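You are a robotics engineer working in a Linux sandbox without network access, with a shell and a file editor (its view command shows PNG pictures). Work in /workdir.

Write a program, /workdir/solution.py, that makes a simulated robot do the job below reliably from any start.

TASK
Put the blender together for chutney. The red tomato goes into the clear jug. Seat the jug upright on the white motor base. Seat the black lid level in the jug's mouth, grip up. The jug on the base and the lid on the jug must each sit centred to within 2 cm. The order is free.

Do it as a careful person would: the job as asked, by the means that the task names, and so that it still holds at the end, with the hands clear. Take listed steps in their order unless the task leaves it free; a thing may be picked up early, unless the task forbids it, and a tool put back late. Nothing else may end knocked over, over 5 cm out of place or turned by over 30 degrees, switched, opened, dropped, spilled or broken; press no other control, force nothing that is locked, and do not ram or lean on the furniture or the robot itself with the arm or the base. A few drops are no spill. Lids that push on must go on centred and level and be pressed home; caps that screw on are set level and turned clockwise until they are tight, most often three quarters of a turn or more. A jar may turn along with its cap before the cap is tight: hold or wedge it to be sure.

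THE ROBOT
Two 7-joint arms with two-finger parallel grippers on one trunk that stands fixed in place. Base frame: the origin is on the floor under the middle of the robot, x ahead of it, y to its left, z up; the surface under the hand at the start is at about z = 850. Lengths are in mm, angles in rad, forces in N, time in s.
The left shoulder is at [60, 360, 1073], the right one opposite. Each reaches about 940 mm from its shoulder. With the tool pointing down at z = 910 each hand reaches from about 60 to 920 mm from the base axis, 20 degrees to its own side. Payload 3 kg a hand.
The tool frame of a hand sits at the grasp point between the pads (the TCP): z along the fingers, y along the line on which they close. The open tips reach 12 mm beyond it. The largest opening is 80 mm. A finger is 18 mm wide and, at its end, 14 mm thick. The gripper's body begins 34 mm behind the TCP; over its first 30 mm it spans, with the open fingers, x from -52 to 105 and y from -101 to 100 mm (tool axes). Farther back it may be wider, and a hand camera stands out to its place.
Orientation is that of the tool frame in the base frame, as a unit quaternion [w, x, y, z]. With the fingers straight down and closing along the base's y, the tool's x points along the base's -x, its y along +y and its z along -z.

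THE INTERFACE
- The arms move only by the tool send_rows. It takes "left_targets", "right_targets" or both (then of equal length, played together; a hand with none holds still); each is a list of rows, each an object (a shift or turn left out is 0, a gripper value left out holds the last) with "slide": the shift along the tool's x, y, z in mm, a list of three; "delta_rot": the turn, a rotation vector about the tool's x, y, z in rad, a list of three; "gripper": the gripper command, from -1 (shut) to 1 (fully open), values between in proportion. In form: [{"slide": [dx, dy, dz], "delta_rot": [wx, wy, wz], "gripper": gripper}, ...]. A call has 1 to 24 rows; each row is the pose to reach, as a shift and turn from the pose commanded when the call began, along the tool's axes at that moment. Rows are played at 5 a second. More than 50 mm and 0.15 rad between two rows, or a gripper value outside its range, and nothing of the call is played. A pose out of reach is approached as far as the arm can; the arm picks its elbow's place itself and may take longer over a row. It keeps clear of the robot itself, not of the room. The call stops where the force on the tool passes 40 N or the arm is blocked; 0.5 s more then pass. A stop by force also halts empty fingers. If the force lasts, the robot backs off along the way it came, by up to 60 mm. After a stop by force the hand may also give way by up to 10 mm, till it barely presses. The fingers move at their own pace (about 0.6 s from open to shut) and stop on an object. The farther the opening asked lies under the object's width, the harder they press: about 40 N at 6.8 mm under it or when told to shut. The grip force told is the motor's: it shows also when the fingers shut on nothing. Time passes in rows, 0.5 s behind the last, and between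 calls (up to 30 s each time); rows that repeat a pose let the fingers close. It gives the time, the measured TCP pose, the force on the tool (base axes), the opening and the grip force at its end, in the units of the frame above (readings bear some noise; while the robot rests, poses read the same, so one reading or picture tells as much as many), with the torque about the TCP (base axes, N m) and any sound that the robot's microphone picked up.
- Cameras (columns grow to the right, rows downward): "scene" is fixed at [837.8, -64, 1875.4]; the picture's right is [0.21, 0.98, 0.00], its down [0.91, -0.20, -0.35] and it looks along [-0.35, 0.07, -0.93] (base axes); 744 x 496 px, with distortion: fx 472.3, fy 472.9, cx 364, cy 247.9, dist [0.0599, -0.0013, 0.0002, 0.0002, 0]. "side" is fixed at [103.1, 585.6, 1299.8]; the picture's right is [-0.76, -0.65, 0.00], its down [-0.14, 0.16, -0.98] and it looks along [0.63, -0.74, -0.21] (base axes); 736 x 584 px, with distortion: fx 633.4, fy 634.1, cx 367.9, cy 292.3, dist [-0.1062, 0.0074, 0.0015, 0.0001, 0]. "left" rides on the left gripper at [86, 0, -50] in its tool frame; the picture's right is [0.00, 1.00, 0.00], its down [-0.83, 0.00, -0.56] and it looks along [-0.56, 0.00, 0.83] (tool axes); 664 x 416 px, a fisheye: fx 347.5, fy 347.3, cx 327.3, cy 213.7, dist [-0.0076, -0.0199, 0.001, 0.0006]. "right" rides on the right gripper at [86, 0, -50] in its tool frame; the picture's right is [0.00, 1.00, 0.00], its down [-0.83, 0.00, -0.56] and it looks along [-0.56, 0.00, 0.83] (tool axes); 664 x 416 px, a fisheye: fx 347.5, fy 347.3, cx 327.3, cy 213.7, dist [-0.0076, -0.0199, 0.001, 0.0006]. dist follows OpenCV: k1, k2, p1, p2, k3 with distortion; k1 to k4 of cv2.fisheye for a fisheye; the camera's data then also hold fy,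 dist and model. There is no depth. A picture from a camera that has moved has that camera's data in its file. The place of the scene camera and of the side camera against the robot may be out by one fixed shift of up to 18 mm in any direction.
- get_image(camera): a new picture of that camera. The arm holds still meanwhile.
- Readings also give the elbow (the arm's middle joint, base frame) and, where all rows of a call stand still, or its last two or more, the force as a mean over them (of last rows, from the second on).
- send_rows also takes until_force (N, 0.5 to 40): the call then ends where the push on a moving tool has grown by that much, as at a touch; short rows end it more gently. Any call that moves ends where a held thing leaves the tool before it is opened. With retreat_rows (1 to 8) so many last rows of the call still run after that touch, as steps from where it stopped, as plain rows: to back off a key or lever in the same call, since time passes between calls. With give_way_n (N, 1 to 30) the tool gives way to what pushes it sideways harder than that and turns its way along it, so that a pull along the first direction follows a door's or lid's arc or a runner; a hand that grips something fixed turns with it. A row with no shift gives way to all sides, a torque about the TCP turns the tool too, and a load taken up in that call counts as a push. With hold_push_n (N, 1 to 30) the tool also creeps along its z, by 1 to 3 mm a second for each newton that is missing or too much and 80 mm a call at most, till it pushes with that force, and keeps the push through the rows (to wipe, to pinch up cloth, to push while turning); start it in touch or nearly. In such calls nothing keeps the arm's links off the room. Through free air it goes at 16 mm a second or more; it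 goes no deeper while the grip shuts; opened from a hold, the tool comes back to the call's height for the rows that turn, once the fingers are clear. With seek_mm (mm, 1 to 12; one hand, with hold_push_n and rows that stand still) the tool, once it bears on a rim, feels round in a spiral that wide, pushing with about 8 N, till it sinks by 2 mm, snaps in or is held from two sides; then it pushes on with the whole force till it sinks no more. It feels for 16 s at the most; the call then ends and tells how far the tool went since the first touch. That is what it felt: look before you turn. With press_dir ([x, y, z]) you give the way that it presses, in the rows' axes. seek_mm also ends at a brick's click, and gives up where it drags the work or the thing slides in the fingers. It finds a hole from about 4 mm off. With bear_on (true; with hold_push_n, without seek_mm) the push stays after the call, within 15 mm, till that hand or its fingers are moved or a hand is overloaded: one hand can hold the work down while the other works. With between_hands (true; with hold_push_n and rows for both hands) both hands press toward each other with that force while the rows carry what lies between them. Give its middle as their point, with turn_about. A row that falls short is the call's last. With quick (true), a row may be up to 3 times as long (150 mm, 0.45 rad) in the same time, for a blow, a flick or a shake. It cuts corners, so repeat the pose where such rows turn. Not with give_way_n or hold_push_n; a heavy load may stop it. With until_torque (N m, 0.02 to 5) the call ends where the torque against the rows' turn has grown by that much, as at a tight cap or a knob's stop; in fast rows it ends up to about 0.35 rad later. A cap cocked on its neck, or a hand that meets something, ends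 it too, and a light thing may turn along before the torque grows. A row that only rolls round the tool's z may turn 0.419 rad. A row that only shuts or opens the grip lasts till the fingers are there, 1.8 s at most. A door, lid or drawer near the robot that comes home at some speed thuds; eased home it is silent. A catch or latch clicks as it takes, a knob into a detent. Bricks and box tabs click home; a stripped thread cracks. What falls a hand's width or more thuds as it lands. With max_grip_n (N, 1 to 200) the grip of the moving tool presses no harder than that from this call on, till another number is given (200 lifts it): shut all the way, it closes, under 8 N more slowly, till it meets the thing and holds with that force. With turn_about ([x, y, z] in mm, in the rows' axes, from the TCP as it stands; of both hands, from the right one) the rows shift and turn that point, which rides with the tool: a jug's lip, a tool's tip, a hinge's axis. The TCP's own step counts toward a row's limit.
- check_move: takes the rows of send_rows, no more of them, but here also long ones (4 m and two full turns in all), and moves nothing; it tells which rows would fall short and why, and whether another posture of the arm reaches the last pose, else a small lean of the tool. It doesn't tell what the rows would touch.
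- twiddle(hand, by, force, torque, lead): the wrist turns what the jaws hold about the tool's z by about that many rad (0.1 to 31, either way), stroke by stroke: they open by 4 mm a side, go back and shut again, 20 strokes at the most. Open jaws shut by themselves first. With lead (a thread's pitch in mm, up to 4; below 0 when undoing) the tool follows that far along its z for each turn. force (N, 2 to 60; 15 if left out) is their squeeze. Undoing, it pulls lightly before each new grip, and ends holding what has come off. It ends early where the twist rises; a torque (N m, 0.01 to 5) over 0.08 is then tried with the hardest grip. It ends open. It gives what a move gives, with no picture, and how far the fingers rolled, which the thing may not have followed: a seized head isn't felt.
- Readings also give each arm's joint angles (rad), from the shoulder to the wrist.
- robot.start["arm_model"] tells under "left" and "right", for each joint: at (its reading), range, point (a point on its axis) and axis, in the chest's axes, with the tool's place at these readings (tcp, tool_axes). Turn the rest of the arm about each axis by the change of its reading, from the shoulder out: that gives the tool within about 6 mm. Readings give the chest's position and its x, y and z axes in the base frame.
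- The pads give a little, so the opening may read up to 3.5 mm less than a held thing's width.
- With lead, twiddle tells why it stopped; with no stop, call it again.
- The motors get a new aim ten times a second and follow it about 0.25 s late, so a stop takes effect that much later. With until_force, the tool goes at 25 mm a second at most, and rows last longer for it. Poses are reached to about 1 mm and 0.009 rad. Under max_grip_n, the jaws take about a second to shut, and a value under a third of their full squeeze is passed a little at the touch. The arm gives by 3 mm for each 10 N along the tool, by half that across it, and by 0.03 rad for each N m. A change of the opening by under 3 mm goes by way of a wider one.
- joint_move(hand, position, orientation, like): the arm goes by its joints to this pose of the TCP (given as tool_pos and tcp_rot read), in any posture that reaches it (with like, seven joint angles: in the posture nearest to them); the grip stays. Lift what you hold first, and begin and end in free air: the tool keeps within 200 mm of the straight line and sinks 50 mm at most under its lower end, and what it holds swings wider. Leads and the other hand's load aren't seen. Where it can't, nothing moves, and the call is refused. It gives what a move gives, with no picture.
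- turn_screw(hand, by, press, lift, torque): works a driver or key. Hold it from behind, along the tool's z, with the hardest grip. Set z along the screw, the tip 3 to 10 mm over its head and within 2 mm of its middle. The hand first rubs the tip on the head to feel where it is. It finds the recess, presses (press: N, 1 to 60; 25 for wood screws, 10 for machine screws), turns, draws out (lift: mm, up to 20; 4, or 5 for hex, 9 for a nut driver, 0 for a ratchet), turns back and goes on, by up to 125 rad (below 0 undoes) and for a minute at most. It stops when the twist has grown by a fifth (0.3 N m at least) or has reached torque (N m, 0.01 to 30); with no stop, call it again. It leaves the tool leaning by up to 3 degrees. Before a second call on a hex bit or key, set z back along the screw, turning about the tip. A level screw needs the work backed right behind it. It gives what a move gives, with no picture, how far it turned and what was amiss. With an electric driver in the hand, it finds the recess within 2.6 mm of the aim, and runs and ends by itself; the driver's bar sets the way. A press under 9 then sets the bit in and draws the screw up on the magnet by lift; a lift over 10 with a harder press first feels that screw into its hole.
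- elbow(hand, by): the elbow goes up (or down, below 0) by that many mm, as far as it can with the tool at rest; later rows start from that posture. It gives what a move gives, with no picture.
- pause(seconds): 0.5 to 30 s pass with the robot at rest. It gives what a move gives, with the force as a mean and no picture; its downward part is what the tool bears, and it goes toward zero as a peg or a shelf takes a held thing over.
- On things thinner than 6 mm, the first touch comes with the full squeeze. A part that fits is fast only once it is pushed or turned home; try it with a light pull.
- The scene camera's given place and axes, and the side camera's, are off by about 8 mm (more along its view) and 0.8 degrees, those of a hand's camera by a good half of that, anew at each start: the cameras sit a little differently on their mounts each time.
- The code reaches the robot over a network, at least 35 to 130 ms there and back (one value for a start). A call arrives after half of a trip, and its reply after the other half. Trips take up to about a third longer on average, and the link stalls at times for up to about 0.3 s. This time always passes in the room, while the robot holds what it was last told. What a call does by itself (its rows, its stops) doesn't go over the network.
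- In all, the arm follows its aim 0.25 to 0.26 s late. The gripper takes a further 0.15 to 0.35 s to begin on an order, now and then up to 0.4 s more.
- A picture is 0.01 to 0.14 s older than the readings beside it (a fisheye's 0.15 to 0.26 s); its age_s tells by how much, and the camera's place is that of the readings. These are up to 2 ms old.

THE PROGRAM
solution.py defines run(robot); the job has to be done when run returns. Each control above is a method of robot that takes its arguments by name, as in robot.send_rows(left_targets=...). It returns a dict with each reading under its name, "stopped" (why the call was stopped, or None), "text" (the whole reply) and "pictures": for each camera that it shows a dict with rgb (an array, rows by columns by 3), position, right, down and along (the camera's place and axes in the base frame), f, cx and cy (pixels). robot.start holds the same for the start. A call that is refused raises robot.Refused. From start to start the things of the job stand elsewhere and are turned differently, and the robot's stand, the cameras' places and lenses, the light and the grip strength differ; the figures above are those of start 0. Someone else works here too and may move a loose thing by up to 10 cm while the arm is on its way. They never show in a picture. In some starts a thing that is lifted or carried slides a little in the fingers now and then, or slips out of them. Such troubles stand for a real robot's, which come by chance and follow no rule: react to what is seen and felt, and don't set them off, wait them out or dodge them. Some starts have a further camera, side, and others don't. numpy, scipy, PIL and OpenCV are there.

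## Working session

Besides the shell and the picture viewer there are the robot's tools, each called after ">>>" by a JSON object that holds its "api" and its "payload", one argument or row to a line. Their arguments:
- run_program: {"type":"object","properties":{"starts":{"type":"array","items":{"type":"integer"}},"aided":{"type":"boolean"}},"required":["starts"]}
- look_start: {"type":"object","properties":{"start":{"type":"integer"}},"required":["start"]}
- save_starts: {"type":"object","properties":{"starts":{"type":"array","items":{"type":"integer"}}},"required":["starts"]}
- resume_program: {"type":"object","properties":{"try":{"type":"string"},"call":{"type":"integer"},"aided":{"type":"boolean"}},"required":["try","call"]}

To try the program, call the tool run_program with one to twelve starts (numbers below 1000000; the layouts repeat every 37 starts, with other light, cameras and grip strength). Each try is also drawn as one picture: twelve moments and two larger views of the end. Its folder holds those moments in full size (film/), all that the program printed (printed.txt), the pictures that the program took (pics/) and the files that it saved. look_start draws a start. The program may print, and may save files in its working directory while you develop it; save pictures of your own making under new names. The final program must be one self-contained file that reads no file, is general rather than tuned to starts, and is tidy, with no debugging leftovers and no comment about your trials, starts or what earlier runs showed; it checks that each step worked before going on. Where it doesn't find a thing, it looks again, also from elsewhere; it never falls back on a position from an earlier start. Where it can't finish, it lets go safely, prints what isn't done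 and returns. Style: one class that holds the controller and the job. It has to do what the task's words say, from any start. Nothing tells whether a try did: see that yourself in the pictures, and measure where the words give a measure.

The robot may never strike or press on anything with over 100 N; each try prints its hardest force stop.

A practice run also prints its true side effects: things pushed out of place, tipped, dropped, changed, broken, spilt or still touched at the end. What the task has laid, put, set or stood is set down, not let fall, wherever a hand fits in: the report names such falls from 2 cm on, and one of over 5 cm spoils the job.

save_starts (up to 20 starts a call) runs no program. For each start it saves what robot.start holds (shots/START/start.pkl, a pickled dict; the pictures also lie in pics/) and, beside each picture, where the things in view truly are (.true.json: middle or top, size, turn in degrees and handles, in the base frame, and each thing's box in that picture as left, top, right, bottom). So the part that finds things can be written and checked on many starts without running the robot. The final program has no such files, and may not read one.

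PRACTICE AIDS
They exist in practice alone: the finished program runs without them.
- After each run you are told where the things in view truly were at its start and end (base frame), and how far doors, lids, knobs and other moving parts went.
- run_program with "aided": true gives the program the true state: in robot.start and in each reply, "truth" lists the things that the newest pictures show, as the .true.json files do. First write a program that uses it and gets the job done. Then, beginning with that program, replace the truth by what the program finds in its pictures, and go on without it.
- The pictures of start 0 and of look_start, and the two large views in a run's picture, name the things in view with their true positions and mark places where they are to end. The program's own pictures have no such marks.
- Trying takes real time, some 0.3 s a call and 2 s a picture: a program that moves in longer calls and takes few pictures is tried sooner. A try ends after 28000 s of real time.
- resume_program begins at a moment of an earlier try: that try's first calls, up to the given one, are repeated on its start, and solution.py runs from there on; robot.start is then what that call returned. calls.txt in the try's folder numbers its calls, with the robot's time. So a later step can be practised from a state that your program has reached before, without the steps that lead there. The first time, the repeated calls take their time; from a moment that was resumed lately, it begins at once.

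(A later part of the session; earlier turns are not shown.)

>>> {"api": "run_program", "payload": {
  "starts": [1,2,3,4,5,18],
  "aided": true
}}

```text
start 1: the program ran to its end; ended at 140 s after 91 calls; force stops 0; side effects: none; picture: runs/015_start1/film.png
truly, at the start (base frame, mm): tomato middle [784.0, 233.0, 876.0]; blender jug top [623.0, 91.0, 872.0], turned 0.0 degrees; blender jug middle [648.0, 91.0, 953.0], turned 0.0 degrees; blender's base top [903.0, -245.0, 1000.0], turned 21.0 degrees; blender lid middle [683.0, -227.0, 869.0], turned 86.0 degrees; blender jug's rim top [623.0, 91.0, 1055.0], turned 90.0 degrees; blender speed dial middle [817.0, -279.0, 935.0], turned to 0.0 degrees (shut 0.0, open 120.0); blender drive middle [903.0, -245.0, 996.0], turned to -0.0 degrees (shut 0.0, open 180.0)
truly, at the end (base frame, mm): tomato middle [906.0, -248.0, 1048.0]; blender jug top [903.0, -245.0, 1022.0], turned -4.0 degrees; blender jug middle [928.0, -246.0, 1103.0], turned -4.0 degrees; blender's base top [903.0, -245.0, 1000.0], turned 21.0 degrees; blender lid middle [901.0, -246.0, 1212.0], turned 86.0 degrees; blender jug's rim top [903.0, -245.0, 1205.0], turned 86.0 degrees; blender drive middle [903.0, -245.0, 996.0], turned to 0.0 degrees (shut 0.0, open 180.0); blender speed dial middle [817.0, -279.0, 935.0], turned to 0.0 degrees (shut 0.0, open 120.0); blender plug middle [1088.0, -320.0, 1160.0], turned -90.0 degrees; blender middle [903.0, -245.0, 925.0], turned -69.0 degrees
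truly, parts that move: blender speed dial turns from 0 (shut) to 120 (open) degrees: 0 at the start, 0 to 0 on the way, 0 at the end; blender drive turns from 0 (shut) to 180 (open) degrees: -0 at the start, -0 to -0 on the way, 0 at the end; kettle lid turns from 0 (shut) to 82 (open) degrees: -0 at the start, -0 to -0 on the way, -0 at the end; kettle switch turns from 0 (shut) to 14 (open) degrees: 0 at the start, 0 to 0 on the way, 0 at the end; timer dial turns from 0 (shut) to 355 (open) degrees: 0 at the start, 0 to 0 on the way, 0 at the end; kitchen scale tare button slides from 0 (shut) to 2 (open) mm: -0 at the start, -0 to -0 on the way, -0 at the end

start 2: the program ran to its end; ended at 148 s after 105 calls; force stops 0; side effects: blender lid was dropped, not set down; picture: runs/015_start2/film.png
truly, at the start (base frame, mm): tomato middle [634.0, 171.0, 876.0]; blender jug top [654.0, -16.0, 872.0], turned 0.0 degrees; blender jug middle [679.0, -16.0, 953.0], turned 0.0 degrees; blender's base top [873.0, -278.0, 1000.0], turned 82.0 degrees; blender lid middle [665.0, -254.0, 869.0], turned -20.0 degrees; blender jug's rim top [654.0, -16.0, 1055.0], turned 90.0 degrees; blender drive middle [873.0, -278.0, 996.0], turned to -0.0 degrees (shut 0.0, open 180.0); blender speed dial middle [859.0, -370.0, 935.0], turned to 0.0 degrees (shut 0.0, open 120.0); blender plug middle [1038.0, -370.0, 1160.0], turned -90.0 degrees; blender middle [873.0, -278.0, 925.0], turned -8.0 degrees
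truly, at the end (base frame, mm): tomato middle [874.0, -275.0, 1052.0]; blender jug top [879.0, -275.0, 1026.0], turned 1.0 degrees; blender jug middle [897.0, -278.0, 1109.0], turned 1.0 degrees; blender's base top [873.0, -278.0, 1000.0], turned 82.0 degrees; blender lid middle [663.0, -252.0, 869.0], turned -25.0 degrees; blender jug's rim top [863.0, -282.0, 1208.0], turned 91.0 degrees; blender drive middle [873.0, -278.0, 996.0], turned to -0.0 degrees (shut 0.0, open 180.0); blender plug middle [1038.0, -370.0, 1160.0], turned -90.0 degrees; blender speed dial middle [859.0, -370.0, 935.0], turned to 0.0 degrees (shut 0.0, open 120.0); blender middle [873.0, -278.0, 925.0], turned -8.0 degrees; blender cord middle [1003.0, -293.0, 962.0]
truly, parts that move: blender drive turns from 0 (shut) to 180 (open) degrees: -0 at the start, -0 to -0 on the way, -0 at the end; blender speed dial turns from 0 (shut) to 120 (open) degrees: 0 at the start, 0 to 0 on the way, 0 at the end; kettle lid turns from 0 (shut) to 82 (open) degrees: -0 at the start, -0 to -0 on the way, -0 at the end; kitchen scale tare button slides from 0 (shut) to 2 (open) mm: -0 at the start, -0 to -0 on the way, -0 at the end; kettle switch turns from 0 (shut) to 14 (open) degrees: 0 at the start, 0 to 0 on the way, 0 at the end; timer dial turns from 0 (shut) to 355 (open) degrees: 0 at the start, 0 to 0 on the way, 0 at the end

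start 3: the program ran to its end; ended at 135 s after 89 calls; force stops 0; side effects: none; picture: runs/015_start3/film.png
truly, at the start (base frame, mm): tomato middle [565.0, 178.0, 876.0]; blender jug top [550.0, 14.0, 872.0], turned 0.0 degrees; blender jug middle [575.0, 14.0, 953.0], turned 0.0 degrees; blender's base top [839.0, -195.0, 1000.0], turned -106.0 degrees; blender lid middle [584.0, -194.0, 869.0], turned 40.0 degrees; blender jug's rim top [550.0, 14.0, 1055.0], turned 90.0 degrees; kettle lid middle [901.0, 135.0, 1065.0], turned to -0.0 degrees (shut 0.0, open 82.0); blender drive middle [839.0, -195.0, 996.0], turned to -0.3 degrees (shut 0.0, open 180.0)
truly, at the end (base frame, mm): tomato middle [836.0, -198.0, 1048.0]; blender jug top [839.0, -195.0, 1022.0], turned 5.0 degrees; blender jug middle [863.0, -193.0, 1103.0], turned 5.0 degrees; blender's base top [839.0, -195.0, 1000.0], turned -106.0 degrees; blender lid middle [838.0, -195.0, 1212.0], turned 55.0 degrees; blender jug's rim top [839.0, -195.0, 1205.0], turned 95.0 degrees; blender drive middle [839.0, -195.0, 996.0], turned to -0.3 degrees (shut 0.0, open 180.0); blender cord middle [893.0, -295.0, 993.0]; blender plug middle [1038.0, -320.0, 1160.0], turned -90.0 degrees; blender middle [839.0, -195.0, 925.0], turned 164.0 degrees; blender speed dial middle [864.0, -106.0, 935.0], turned to 0.0 degrees (shut 0.0, open 120.0)
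truly, parts that move: kettle lid turns from 0 (shut) to 82 (open) degrees: -0 at the start, -0 to -0 on the way, -0 at the end; blender drive turns from 0 (shut) to 180 (open) degrees: -0.3 at the start, -0.3 to -0.3 on the way, -0.3 at the end; kitchen scale tare button slides from 0 (shut) to 2 (open) mm: -0 at the start, -0 to -0 on the way, -0 at the end; kettle switch turns from 0 (shut) to 14 (open) degrees: 0 at the start, 0 to 0 on the way, 0 at the end; timer dial turns from 0 (shut) to 355 (open) degrees: 0 at the start, 0 to 0 on the way, 0 at the end; blender speed dial turns from 0 (shut) to 120 (open) degrees: 0 at the start, 0 to 0 on the way, 0 at the end

start 4: the program ran to its end; ended at 160 s after 105 calls; force stops 0; side effects: none; picture: runs/015_start4/film.png
truly, at the start (base frame, mm): tomato middle [670.0, 230.0, 876.0]; blender jug top [617.0, -5.0, 872.0], turned 0.0 degrees; blender jug middle [642.0, -5.0, 953.0], turned 0.0 degrees; blender's base top [881.0, -206.0, 1000.0], turned -30.0 degrees; blender lid middle [571.0, -261.0, 869.0], turned 62.0 degrees; blender jug's rim top [617.0, -5.0, 1055.0], turned 90.0 degrees
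truly, at the end (base frame, mm): tomato middle [881.0, -207.0, 1048.0]; blender jug top [880.0, -206.0, 1022.0], turned -1.0 degrees; blender jug middle [905.0, -206.0, 1103.0], turned -1.0 degrees; blender's base top [881.0, -206.0, 1000.0], turned -30.0 degrees; blender lid middle [618.0, -225.0, 869.0], turned 61.0 degrees; blender jug's rim top [880.0, -206.0, 1205.0], turned 89.0 degrees; blender plug middle [1038.0, -320.0, 1160.0], turned -90.0 degrees; blender drive middle [881.0, -206.0, 996.0], turned to -6.2 degrees (shut 0.0, open 180.0); blender speed dial middle [800.0, -160.0, 935.0], turned to 0.0 degrees (shut 0.0, open 120.0); blender cord middle [941.0, -338.0, 988.0]; blender middle [881.0, -206.0, 925.0], turned -120.0 degrees
truly, parts that move: kettle lid turns from 0 (shut) to 82 (open) degrees: -0 at the start, -0 to -0 on the way, -0 at the end; kitchen scale tare button slides from 0 (shut) to 2 (open) mm: -0 at the start, -0 to -0 on the way, -0 at the end; kettle switch turns from 0 (shut) to 14 (open) degrees: 0 at the start, 0 to 0 on the way, 0 at the end; timer dial turns from 0 (shut) to 355 (open) degrees: 0 at the start, 0 to 0 on the way, 0 at the end; blender speed dial turns from 0 (shut) to 120 (open) degrees: 0 at the start, 0 to 0 on the way, 0 at the end; blender drive turns from 0 (shut) to 180 (open) degrees: -6.2 at the start, -6.2 to -6.2 on the way, -6.2 at the end

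start 5: the program ran to its end; ended at 136 s after 93 calls; force stops 0; side effects: none; picture: runs/015_start5/film.png
truly, at the start (base frame, mm): tomato middle [671.0, 220.0, 876.0]; blender jug top [651.0, -22.0, 872.0], turned 0.0 degrees; blender jug middle [676.0, -22.0, 953.0], turned 0.0 degrees; blender's base top [873.0, -262.0, 1000.0], turned -96.0 degrees; blender lid middle [651.0, -257.0, 869.0], turned 158.0 degrees; blender jug's rim top [651.0, -22.0, 1055.0], turned 90.0 degrees; blender drive middle [873.0, -262.0, 996.0], turned to -0.0 degrees (shut 0.0, open 180.0)
truly, at the end (base frame, mm): tomato middle [872.0, -260.0, 1048.0]; blender jug top [874.0, -262.0, 1022.0], turned 3.0 degrees; blender jug middle [899.0, -261.0, 1103.0], turned 3.0 degrees; blender's base top [873.0, -262.0, 1000.0], turned -96.0 degrees; blender lid middle [874.0, -262.0, 1212.0], turned 173.0 degrees; blender jug's rim top [874.0, -262.0, 1205.0], turned 93.0 degrees; blender drive middle [873.0, -262.0, 996.0], turned to -0.0 degrees (shut 0.0, open 180.0); blender cord middle [943.0, -338.0, 994.0]; blender plug middle [1088.0, -320.0, 1160.0], turned -90.0 degrees; blender middle [873.0, -262.0, 925.0], turned 174.0 degrees; blender speed dial middle [883.0, -170.0, 935.0], turned to 0.0 degrees (shut 0.0, open 120.0)
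truly, parts that move: blender drive turns from 0 (shut) to 180 (open) degrees: -0 at the start, -0 to -0 on the way, -0 at the end; kitchen scale tare button slides from 0 (shut) to 2 (open) mm: -0 at the start, -0 to -0 on the way, -0 at the end; kettle lid turns from 0 (shut) to 82 (open) degrees: -0 at the start, -0 to -0 on the way, -0 at the end; kettle switch turns from 0 (shut) to 14 (open) degrees: 0 at the start, 0 to 0 on the way, 0 at the end; timer dial turns from 0 (shut) to 355 (open) degrees: 0 at the start, 0 to 0 on the way, 0 at the end; blender speed dial turns from 0 (shut) to 120 (open) degrees: 0 at the start, 0 to 0 on the way, 0 at the end

start 18: the program ran to its end; ended at 139 s after 90 calls; force stops 0; side effects: none; picture: runs/015_start18/film.png
truly, at the start (base frame, mm): tomato middle [697.0, -339.0, 876.0]; blender jug top [422.0, -387.0, 872.0], turned -45.0 degrees; blender jug middle [439.0, -405.0, 953.0], turned -45.0 degrees; blender's base top [393.0, -697.0, 1000.0], turned -28.0 degrees; blender lid middle [287.0, -525.0, 869.0], turned 137.0 degrees; blender jug's rim top [422.0, -387.0, 1055.0], turned 45.0 degrees; blender drive middle [393.0, -697.0, 996.0], turned to -0.0 degrees (shut 0.0, open 180.0); blender plug middle [543.0, -925.0, 1160.0], turned -135.0 degrees
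truly, at the end (base frame, mm): tomato middle [394.0, -695.0, 1048.0]; blender jug top [393.0, -697.0, 1022.0], turned -50.0 degrees; blender jug middle [409.0, -716.0, 1103.0], turned -50.0 degrees; blender's base top [393.0, -697.0, 1000.0], turned -28.0 degrees; blender lid middle [392.0, -697.0, 1212.0], turned 136.0 degrees; blender jug's rim top [393.0, -697.0, 1205.0], turned 40.0 degrees; blender drive middle [393.0, -697.0, 996.0], turned to 0.0 degrees (shut 0.0, open 180.0); blender speed dial middle [312.0, -653.0, 935.0], turned to 0.0 degrees (shut 0.0, open 120.0); blender plug middle [543.0, -925.0, 1160.0], turned -135.0 degrees; blender middle [393.0, -697.0, 925.0], turned -118.0 degrees; blender cord middle [480.0, -878.0, 960.0]
truly, parts that move: blender drive turns from 0 (shut) to 180 (open) degrees: -0 at the start, -0 to -0 on the way, 0 at the end; kettle lid turns from 0 (shut) to 82 (open) degrees: -0 at the start, -0 to -0 on the way, -0 at the end; kettle switch turns from 0 (shut) to 14 (open) degrees: 0 at the start, 0 to 0 on the way, 0 at the end; timer dial turns from 0 (shut) to 355 (open) degrees: 0 at the start, 0 to 0 on the way, 0 at the end; kitchen scale tare button slides from 0 (shut) to 2 (open) mm: -0 at the start, -0 to -0 on the way, -0 at the end; blender speed dial turns from 0 (shut) to 120 (open) degrees: 0 at the start, 0 to 0 on the way, 0 at the end
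```

```bash
cd /workdir; cut -c1-135 runs/015_start2/log.txt | sed -n 4,60p; echo; cut -c1-135 runs/015_start4/log.txt | sed -n 20,60p; grep -h "MOVED\|plan " runs/015_*/log.txt | cut -c1-80
```

```text
mouth t 26.5 [ 654.   -15.8 1021.1] [-164.9   -0.1    0.1] F [0.4, -0.1, 0.2] T [0.07, 0.06, 0.01] op 61.4 J [ 0.48  0.52  0.11  1.46 -
plan right 0.92 [315.  25.   2.] [315.  25.   2.] [ 0.67  0.09 -0.05  1.82 -0.46  1.16 -1.56] [ 0.27  0.53 -0.23  1.15 -0.21  1.16 -2.2
rim t 44.5 [ 595.8  -62.3 1036.1] [-45.3  25.2   2.6] F [-0.6, 0.0, 0.2] T [0.01, 0.01, -0.03] op 45.9 J [ 0.48  0.18  0.13  1.98 -0.56
shut t 46.3 [ 595.8  -62.3 1036.3] [-45.3  25.2   2.9] F [-0.9, -0.3, -0.3] T [0.12, -0.09, -0.05] op 4.5 J [ 0.48  0.18  0.13  1.98 -0
   jug [642. -16. 850.] [0. 0.] 0
weight -7.8
lifted t 50.1 [ 595.8  -63.3 1056.1] [-44.9  25.1   1.8] F [-0.5, -0.6, -7.8] T [-0.36, 0.37, -0.02] op 5.1 J [ 0.48  0.16  0.13  1.95 
   jug [621.8 -32.  863.2] [5.6 5.3] 3
   jug [ 623.1  -29.8 1024.2] [5.  4.7] 3
over t 58.3 [ 825.5 -325.8 1217.1] [-44.7  25.1   2.5] F [-0.5, 0.0, -8.2] T [-0.35, 0.39, 0.0] op 4.9 J [ 0.13  0.54 -0.02  1.04 -0.31
   jug [ 863.3 -297.4 1024.1] [1.9 6.3] 4
aligned t 61.2 [ 829.3 -326.3 1198.7] [-45.   21.8   8.5] F [-0.1, 0.3, -7.9] T [-0.46, 0.48, -0.01] op 4.9 J [ 0.08  0.51  0.01  1.14 
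   jug [ 874. -277. 1012.] [0. 0.] 4
aligned t 63.0 [ 828.  -327.2 1199.5] [-45.   21.8   8.5] F [0.1, 0.3, -8.1] T [-0.42, 0.46, -0.01] op 4.9 J [ 0.08  0.5   0.01  1.15 -
   jug [ 871.9 -278.  1013. ] [0.3 0. ] 4
touch t 65.4 [ 828.2 -327.4 1186.9] [-45.   21.9   8.5] F [-1.2, -1.2, -8.6] T [-0.39, 0.41, 0.01] op 4.9 J [ 0.08  0.5   0.01  1.19 -0
borne t 75.1 [ 827.8 -327.5 1186.8] [-45.1  22.    8.7] F [-0.2, -1.0, 3.0] T [-0.41, 0.37, 0.01] op 4.9 J [ 0.08  0.49  0.01  1.2  -0.
   jug [ 873.1 -277.9 1000. ] [-0.3 -0.3] 4
clear t 80.7 [ 828.5 -327.3 1227. ] [-45.1  22.1   8.1] F [0.1, -0.6, -0.5] T [-0.03, 0.02, -0.01] op 40.4 J [ 0.08  0.53  0.01  1.04 -
   jug [ 873. -278. 1000.] [0. 0.] 4
{'at': array([ 873., -278.,  850.])}
plan right 1.32 [345.  35.   0.] [360.  35.   0.] [ 0.21 -0.06 -0.02  2.17 -0.53  0.53 -2.29] [ 0.1   0.56  0.02  1.07 -0.1   0.9  -2.9
lid top t 94.8 [ 664.5 -254.4  890.1] [-15.3  34.9  -0. ] F [0.1, -0.1, 0.5] T [-0.04, -0.01, -0.01] op 80.0 J [ 0.3   0.39 -0.21  2.16
planned 891.4920124586273
shut t 98.8 [ 665.3 -254.8  891.2] [-15.2  34.8  -0.4] F [-0.4, -0.8, 0.3] T [-0.01, 0.01, -0.01] op 50.9 J [ 0.29  0.38 -0.2   2.16 -1
   lid [663.0, -252.0, 869.0] 0 [850.0, 889.0]
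over t 104.2 [ 872.4 -276.3 1262.4] [ 0.1 34.7  0.2] F [-0.6, 1.7, 0.2] T [0.02, 0.03, -0.02] op 0.0 J [ 0.06  0.6   0.09  0.94 -0.14  
   lid [663.0, -252.0, 869.0] 0 [850.0, 889.0]
off [209. -26.   0.]
touch t 117.4 [ 900.2 -282.7 1216.3] [ 0.1 34.9  0.2] F [-0.6, 1.1, 0.9] T [0.03, 0.01, 0.0] op 0.0 J [ 0.13  0.71 -0.06  0.87 -0.02  0
   lid [663.0, -252.0, 869.0] 0 [850.0, 889.0]
pressed t 139.2 [ 900.8 -282.4 1198.7] [ 0.2 34.9  0.2] F [0.1, -0.5, 0.2] T [-0.01, 0.02, -0.04] op 0.0 J [ 0.13  0.69 -0.06  0.95 -0.
   lid [663.0, -252.0, 869.0] 0 [850.0, 889.0]
   jug [ 872. -278. 1000.] [0. 0.] 5
   lid [663.0, -252.0, 869.0] 0 [850.0, 889.0]
   jug [ 880.9 -274.2 1004.1] [-5.  -2.2] 1

borne t 77.7 [ 842.7 -260.5 1188.4] [-30.2  25.2   6.1] F [0.4, -0.9, 2.4] T [-0.4, 0.47, 0.01] op 3.3 J [ 0.16  0.55  0.01  1.12 -0.24
   jug [ 881.1 -206.  1000. ] [-0.3  0. ] -5
clear t 83.9 [ 842.9 -259.9 1228.3] [-30.3  25.3   5.7] F [0.1, -0.2, 0.2] T [0.01, 0.01, 0.0] op 39.5 J [ 0.16  0.6   0.01  0.94 -0.23
   jug [ 881. -205. 1000.] [0. 0.] -5
{'at': array([ 881., -206.,  850.])}
plan right 1.9 [330.  42.   0.] [360.  42.   0.] [ 0.19 -0.32  0.08  2.43 -0.84  0.66 -1.75] [ 0.15  0.58  0.08  1.1  -0.26  0.75 -2.81
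lid top t 98.0 [ 570.1 -260.7  904.1] [-30.  42.  -0.] F [0.5, -0.8, 0.3] T [0.02, -0.02, -0.01] op 79.5 J [ 0.09  0.14  0.14  2.44 -1.
planned 891.4399133629585
shut t 102.0 [ 570.4 -260.3  904.7] [-30.  42.  -0.] F [0.6, -0.5, -0.2] T [0.03, 0.03, -0.01] op 0.0 J [ 0.09  0.14  0.14  2.44 -1.62 
   lid [618.0, -225.0, 869.0] 0 [850.0, 889.0]
over t 109.1 [ 880.1 -205.7 1264.7] [ 0.1 41.9 -0.1] F [0.5, 0.0, 0.7] T [0.0, -0.02, 0.0] op 0.0 J [ 0.16  0.6   0.09  0.98 -0.25  0.8
   lid [618.0, -225.0, 869.0] 0 [850.0, 889.0]
off [263.  20.   0.]
touch t 123.3 [ 911.9 -205.9 1219.8] [ 0.  42.2  0.4] F [-0.2, 0.0, -0.6] T [-0.01, -0.03, 0.02] op 0.0 J [ 0.29  0.76 -0.18  0.86 -0.0
   lid [618.0, -225.0, 869.0] 0 [850.0, 889.0]
pressed t 146.3 [ 911.4 -206.2 1201.6] [ 0.  42.2  0.4] F [0.9, 0.7, -0.8] T [0.02, -0.02, -0.02] op 0.0 J [ 0.3   0.74 -0.18  0.94 -0.
   lid [618.0, -225.0, 869.0] 0 [850.0, 889.0]
   jug [ 881. -205. 1000.] [0. 0.] -5
   lid [618.0, -225.0, 869.0] 0 [850.0, 889.0]
   jug [ 880. -206. 1000.] [0. 0.] -1
plan left 5.59 [120. -20.   0.] [120.   0.   0.] [ 0.62  0.55 -0.71  1.33  0.69 
plan right 1.7 [330.  35.   2.] [330.  35.   2.] [ 0.08  0.25  0.78  1.72 -0.83 
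plan right 2.44 [ 0. 49.  0.] [ 0. 49.  0.] [ 0.1  -0.01  0.04  2.22 -0.89  0.13
plan right 5.09 [210.   0.   0.] [210.   0.   0.] [-0.69  0.35  0.86  1.59 -0.27
plan right 2.45 [105.  15.   2.] [105.  15.   2.] [-1.18 -0.55  0.86  2.18  0.58
plan right 3.88 [150.  15.   0.] [150.  15.   0.] [-1.53 -0.96  0.67  2.5   0.38
plan left 4.67 [195.   0.   0.] [195.   0.   0.] [ 0.32  0.14 -0.    1.74  0.   
plan right 0.92 [315.  25.   2.] [315.  25.   2.] [ 0.67  0.09 -0.05  1.82 -0.46
plan right 1.32 [345.  35.   0.] [360.  35.   0.] [ 0.21 -0.06 -0.02  2.17 -0.53
plan left 4.7 [135.   0.   0.] [135.   0.   0.] [ 0.35 -0.07  0.    2.   -0.    
plan right 0.46 [315.  15.   2.] [315.  15.   2.] [ 0.74 -0.08 -0.02  1.99 -0.28
plan right 1.32 [330.  35.   0.] [345.  35.   0.] [ 0.39 -0.19  0.02  2.26 -0.69
plan left 4.66 [180.   0.   0.] [180.   0.   0.] [ 0.21  0.2  -0.    1.66  0.   
plan right 1.16 [330.  25.   2.] [330.  25.   2.] [ 0.64 -0.   -0.04  1.96 -0.45
plan right 1.9 [330.  42.   0.] [360.  42.   0.] [ 0.19 -0.32  0.08  2.43 -0.84 
plan left 4.66 [180.   0.   0.] [180.   0.   0.] [ 0.23  0.21 -0.    1.64  0.   
plan right 0.93 [315.  25.   2.] [315.  25.   2.] [ 0.65  0.1  -0.05  1.81 -0.46
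plan right 1.41 [345.  35.   0.] [360.  35.   0.] [ 0.2  -0.1  -0.    2.22 -0.53
```

View /workdir/runs/015_start2/film.png

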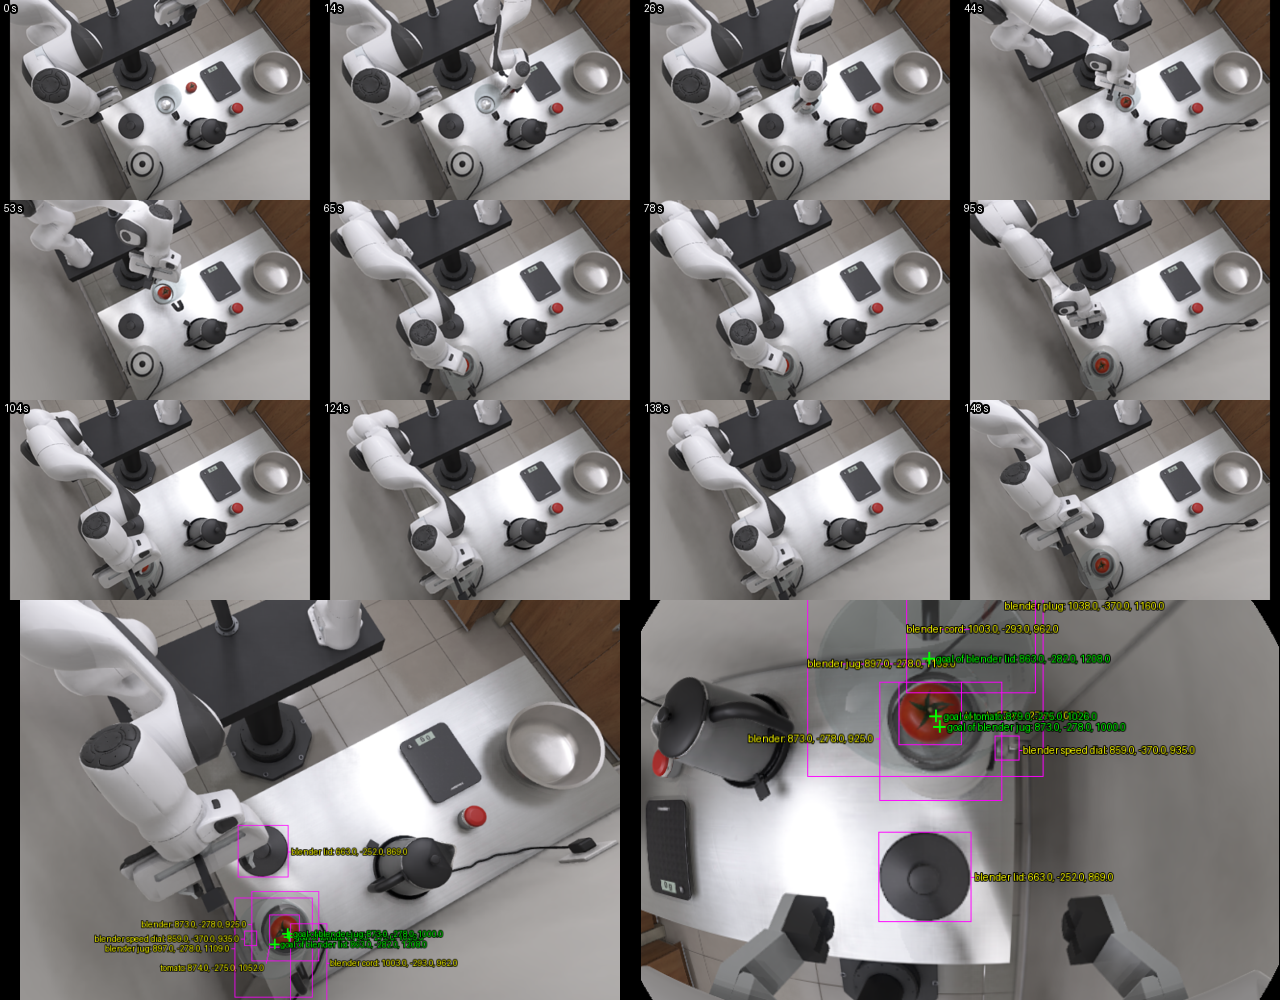

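```bash
cd /workdir; python3 - <<'EOF'
import pickle,numpy as np
for s in (2,4):
    P=pickle.load(open(f'runs/015_start{s}/pics.pkl','rb'))
    for k,p in enumerate(P):
        T=p['truth']; r=p['read']; h=p['cam'] if p['cam'] in('left','right') else 'right'
        print(s,k,p['cam'],p['tag'],r['clock'],r[h+'_tool_pos'],r[h+'_opening'],'jug',T['blender jug_top']['top'],'lid',T['blender lid']['centre'],(r.get('stopped') or '')[:150],r.get('heard',''))
EOF
sed -n 60,72p runs/015_start2/calls.txt
```

```text
2 0 left start 0.0 [471.1, 115.8, 1348.9] 80.0 jug [654.0, -16.0, 872.0] lid [665.0, -254.0, 869.0]  
2 1 right start 0.0 [619.3, -302.8, 1290.2] 80.2 jug [654.0, -16.0, 872.0] lid [665.0, -254.0, 869.0]  
2 2 scene start 0.0 [619.3, -302.8, 1290.2] 80.2 jug [654.0, -16.0, 872.0] lid [665.0, -254.0, 869.0]  
2 3 left start 3.3 [633.9, 171.2, 1130.5] 80.0 jug [654.0, -16.0, 872.0] lid [665.0, -254.0, 869.0]  
2 4 left start 6.1 [635.7, 171.8, 945.5] 80.0 jug [654.0, -16.0, 872.0] lid [665.0, -254.0, 869.0]  
2 5 left tomato 17.3 [634.4, 171.4, 1109.5] 61.4 jug [654.0, -16.0, 872.0] lid [665.0, -254.0, 869.0]  
2 6 left tomato 20.1 [655.4, -16.5, 1110.0] 61.4 jug [654.0, -16.0, 872.0] lid [665.0, -254.0, 869.0]  
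2 7 left mouth 32.0 [653.6, -15.5, 1130.5] 79.8 jug [643.0, -15.0, 872.0] lid [665.0, -254.0, 869.0]  
2 8 left mouth 34.5 [399.7, 324.0, 1319.7] 79.8 jug [643.0, -15.0, 872.0] lid [665.0, -254.0, 869.0]  
2 9 right mouth 39.5 [595.7, -62.7, 1146.9] 45.9 jug [643.0, -15.0, 872.0] lid [665.0, -254.0, 869.0]  
2 10 right mouth 41.7 [594.2, -63.1, 1072.9] 45.9 jug [643.0, -15.0, 872.0] lid [665.0, -254.0, 869.0]  
2 11 scene shut 46.3 [595.8, -62.3, 1036.3] 4.5 jug [642.0, -16.0, 872.0] lid [665.0, -254.0, 869.0]  
2 12 right lifted 50.1 [595.8, -63.3, 1056.1] 5.1 jug [624.0, -30.0, 885.0] lid [665.0, -254.0, 869.0]  
2 13 right lifted 53.1 [594.7, -63.2, 1217.2] 5.1 jug [625.0, -28.0, 1046.0] lid [665.0, -254.0, 869.0]  
2 14 right over 58.3 [825.5, -325.8, 1217.1] 4.9 jug [864.0, -295.0, 1046.0] lid [665.0, -254.0, 869.0]  
2 15 scene over 58.3 [825.5, -325.8, 1217.1] 4.9 jug [864.0, -295.0, 1046.0] lid [665.0, -254.0, 869.0]  
2 16 right aligned 61.2 [829.3, -326.3, 1198.7] 4.9 jug [874.0, -277.0, 1034.0] lid [665.0, -254.0, 869.0]  
2 17 right aligned 63.0 [828.0, -327.2, 1199.5] 4.9 jug [872.0, -278.0, 1035.0] lid [665.0, -254.0, 869.0]  
2 18 right borne 75.1 [827.8, -327.5, 1186.8] 4.9 jug [873.0, -278.0, 1022.0] lid [665.0, -254.0, 869.0]  
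2 19 right clear 80.7 [828.5, -327.3, 1227.0] 40.4 jug [873.0, -278.0, 1022.0] lid [665.0, -254.0, 869.0]  
2 20 scene clear 80.7 [828.5, -327.3, 1227.0] 40.4 jug [873.0, -278.0, 1022.0] lid [665.0, -254.0, 869.0]  
2 21 right clear 84.9 [676.2, -335.3, 1289.5] 80.0 jug [873.0, -278.0, 1022.0] lid [665.0, -254.0, 869.0]  
2 22 right clear 86.8 [665.8, -253.7, 1130.1] 80.0 jug [873.0, -278.0, 1022.0] lid [665.0, -254.0, 869.0]  
2 23 right clear 89.5 [663.5, -252.3, 962.9] 80.0 jug [873.0, -278.0, 1022.0] lid [665.0, -254.0, 869.0]  
2 24 right lid top 96.6 [664.4, -254.5, 891.0] 80.0 jug [873.0, -278.0, 1022.0] lid [665.0, -254.0, 869.0]  
2 25 right shut 101.0 [665.7, -255.8, 1091.2] 0.0 jug [873.0, -278.0, 1022.0] lid [663.0, -252.0, 869.0] stopped in row 9 (right hand): the held thing left the tool; the commanded pose is now the measured one 
2 26 right over 104.2 [872.4, -276.3, 1262.4] 0.0 jug [872.0, -278.0, 1022.0] lid [663.0, -252.0, 869.0]  
2 27 scene over 104.2 [872.4, -276.3, 1262.4] 0.0 jug [872.0, -278.0, 1022.0] lid [663.0, -252.0, 869.0]  
2 28 right touch 117.4 [900.2, -282.7, 1216.3] 0.0 jug [872.0, -278.0, 1022.0] lid [663.0, -252.0, 869.0]  
2 29 right pressed 139.2 [900.8, -282.4, 1198.7] 0.0 jug [872.0, -278.0, 1022.0] lid [663.0, -252.0, 869.0]  
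2 30 right pressed 145.0 [900.4, -283.4, 1235.0] 79.9 jug [879.0, -275.0, 1026.0] lid [663.0, -252.0, 869.0]  
2 31 right pressed 147.8 [731.7, -298.6, 1300.2] 79.9 jug [879.0, -275.0, 1026.0] lid [663.0, -252.0, 869.0]  
2 32 scene pressed 147.8 [731.7, -298.6, 1300.2] 79.9 jug [879.0, -275.0, 1026.0] lid [663.0, -252.0, 869.0]  
4 0 left start 0.0 [555.3, 257.5, 1336.4] 80.2 jug [617.0, -5.0, 872.0] lid [571.0, -261.0, 869.0]  
4 1 right start 0.0 [471.6, -242.0, 1277.5] 80.0 jug [617.0, -5.0, 872.0] lid [571.0, -261.0, 869.0]  
4 2 scene start 0.0 [471.6, -242.0, 1277.5] 80.0 jug [617.0, -5.0, 872.0] lid [571.0, -261.0, 869.0]  
4 3 left start 3.6 [670.7, 230.5, 1130.2] 80.2 jug [617.0, -5.0, 872.0] lid [571.0, -261.0, 869.0]  
4 4 left start 6.6 [670.4, 229.0, 946.7] 80.2 jug [617.0, -5.0, 872.0] lid [571.0, -261.0, 869.0]  
4 5 left tomato 17.4 [671.4, 229.9, 1110.1] 60.9 jug [617.0, -5.0, 872.0] lid [571.0, -261.0, 869.0]  
4 6 left tomato 20.5 [615.7, -3.4, 1110.0] 60.9 jug [617.0, -5.0, 872.0] lid [571.0, -261.0, 869.0]  
4 7 left mouth 32.8 [616.7, -4.8, 1130.7] 79.9 jug [617.0, -6.0, 872.0] lid [571.0, -261.0, 869.0]  
4 8 left mouth 35.3 [400.3, 324.4, 1319.6] 79.9 jug [617.0, -6.0, 872.0] lid [571.0, -261.0, 869.0]  
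4 9 right mouth 40.8 [583.5, -64.2, 1147.0] 45.8 jug [617.0, -6.0, 872.0] lid [571.0, -261.0, 869.0]  
4 10 right mouth 43.1 [583.3, -64.1, 1071.0] 45.8 jug [617.0, -6.0, 872.0] lid [571.0, -261.0, 869.0]  
4 11 scene shut 48.4 [583.0, -63.8, 1038.3] 2.7 jug [620.0, -9.0, 872.0] lid [571.0, -261.0, 869.0]  
4 12 right lifted 52.3 [583.1, -65.9, 1056.4] 3.5 jug [617.0, -18.0, 887.0] lid [571.0, -261.0, 869.0]  
4 13 right lifted 55.5 [582.7, -64.8, 1216.3] 3.5 jug [617.0, -17.0, 1047.0] lid [571.0, -261.0, 869.0]  
4 14 right over 60.8 [846.7, -264.0, 1216.6] 3.5 jug [880.0, -217.0, 1047.0] lid [571.0, -261.0, 869.0]  
4 15 scene over 60.8 [846.7, -264.0, 1216.6] 3.5 jug [880.0, -217.0, 1047.0] lid [571.0, -261.0, 869.0]  
4 16 right aligned 63.3 [843.8, -260.6, 1200.7] 3.5 jug [880.0, -207.0, 1034.0] lid [571.0, -261.0, 869.0]  
4 17 right aligned 65.2 [843.7, -260.4, 1199.9] 3.3 jug [882.0, -206.0, 1034.0] lid [571.0, -261.0, 869.0]  
4 18 right borne 77.7 [842.7, -260.5, 1188.4] 3.3 jug [881.0, -206.0, 1022.0] lid [571.0, -261.0, 869.0]  
4 19 right clear 83.9 [842.9, -259.9, 1228.3] 39.5 jug [881.0, -205.0, 1022.0] lid [571.0, -261.0, 869.0]  
4 20 scene clear 83.9 [842.9, -259.9, 1228.3] 39.5 jug [881.0, -205.0, 1022.0] lid [571.0, -261.0, 869.0]  
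4 21 right clear 88.5 [686.7, -280.2, 1289.8] 79.5 jug [881.0, -205.0, 1022.0] lid [571.0, -261.0, 869.0]  
4 22 right clear 91.1 [570.3, -260.9, 1130.4] 79.5 jug [881.0, -205.0, 1022.0] lid [571.0, -261.0, 869.0]  
4 23 right clear 93.8 [569.3, -260.3, 960.5] 79.5 jug [881.0, -205.0, 1022.0] lid [571.0, -261.0, 869.0]  
4 24 right lid top 99.8 [570.1, -260.8, 904.1] 79.5 jug [881.0, -205.0, 1022.0] lid [618.0, -225.0, 869.0]  
4 25 right shut 105.6 [571.8, -260.1, 1264.1] 0.0 jug [881.0, -205.0, 1022.0] lid [618.0, -225.0, 869.0]  
4 26 right over 109.1 [880.1, -205.7, 1264.7] 0.0 jug [881.0, -205.0, 1022.0] lid [618.0, -225.0, 869.0]  
4 27 scene over 109.1 [880.1, -205.7, 1264.7] 0.0 jug [881.0, -205.0, 1022.0] lid [618.0, -225.0, 869.0]  
4 28 right touch 123.3 [911.9, -205.9, 1219.8] 0.0 jug [881.0, -205.0, 1022.0] lid [618.0, -225.0, 869.0]  
4 29 right pressed 146.3 [911.4, -206.2, 1201.6] 0.0 jug [881.0, -205.0, 1022.0] lid [618.0, -225.0, 869.0]  
4 30 right pressed 156.5 [912.5, -206.1, 1238.0] 79.7 jug [880.0, -206.0, 1022.0] lid [618.0, -225.0, 869.0]  
4 31 right pressed 159.5 [741.1, -236.5, 1300.0] 79.7 jug [880.0, -206.0, 1022.0] lid [618.0, -225.0, 869.0]  
4 32 scene pressed 159.5 [741.1, -236.5, 1300.0] 79.7 jug [880.0, -206.0, 1022.0] lid [618.0, -225.0, 869.0]  
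60 89.5 s send_rows
61 89.5 s get_image
62 91.5 s send_rows
63 94.8 s send_rows
64 96.6 s send_rows
65 96.6 s get_image
66 98.8 s send_rows
67 101.0 s send_rows
68 101.1 s get_image
69 104.2 s send_rows
70 104.3 s get_image
71 104.4 s get_image
72 105.8 s send_rows
```

```bash
cd /workdir; cat > dev/pv.py <<'EOF'
"""pv.py out cols width run:idx ..."""
import sys,pickle,cv2,numpy as np
out,cols,w=sys.argv[1],int(sys.argv[2]),int(sys.argv[3]); r=[]; C={}
for a in sys.argv[4:]:
    run,idx=a.split(':')
    if run not in C: C[run]=pickle.load(open(f'/workdir/runs/{run}/pics.pkl','rb'))
    for k in idx.split(','):
        im=C[run][int(k)]['pic']['rgb'][...,::-1]; im=cv2.resize(im,(w,w*416//664),interpolation=cv2.INTER_AREA if w<664 else cv2.INTER_CUBIC)
        cv2.putText(im,run+':'+k,(4,14),0,0.45,(0,255,255),1); r.append(im)
while len(r)%cols: r.append(r[0]*0)
cv2.imwrite(out,np.vstack([np.hstack(r[k:k+cols]) for k in range(0,len(r),cols)]))
EOF
python3 dev/pv.py viz/m.png 4 480 015_start1:1,6,13,21 015_start2:1,6,13,21 015_start3:1,6,13,21 015_start4:1,6,13,21 015_start5:1,6,13,21 015_start18:1,6,13,21
```

```text
(no output)
```

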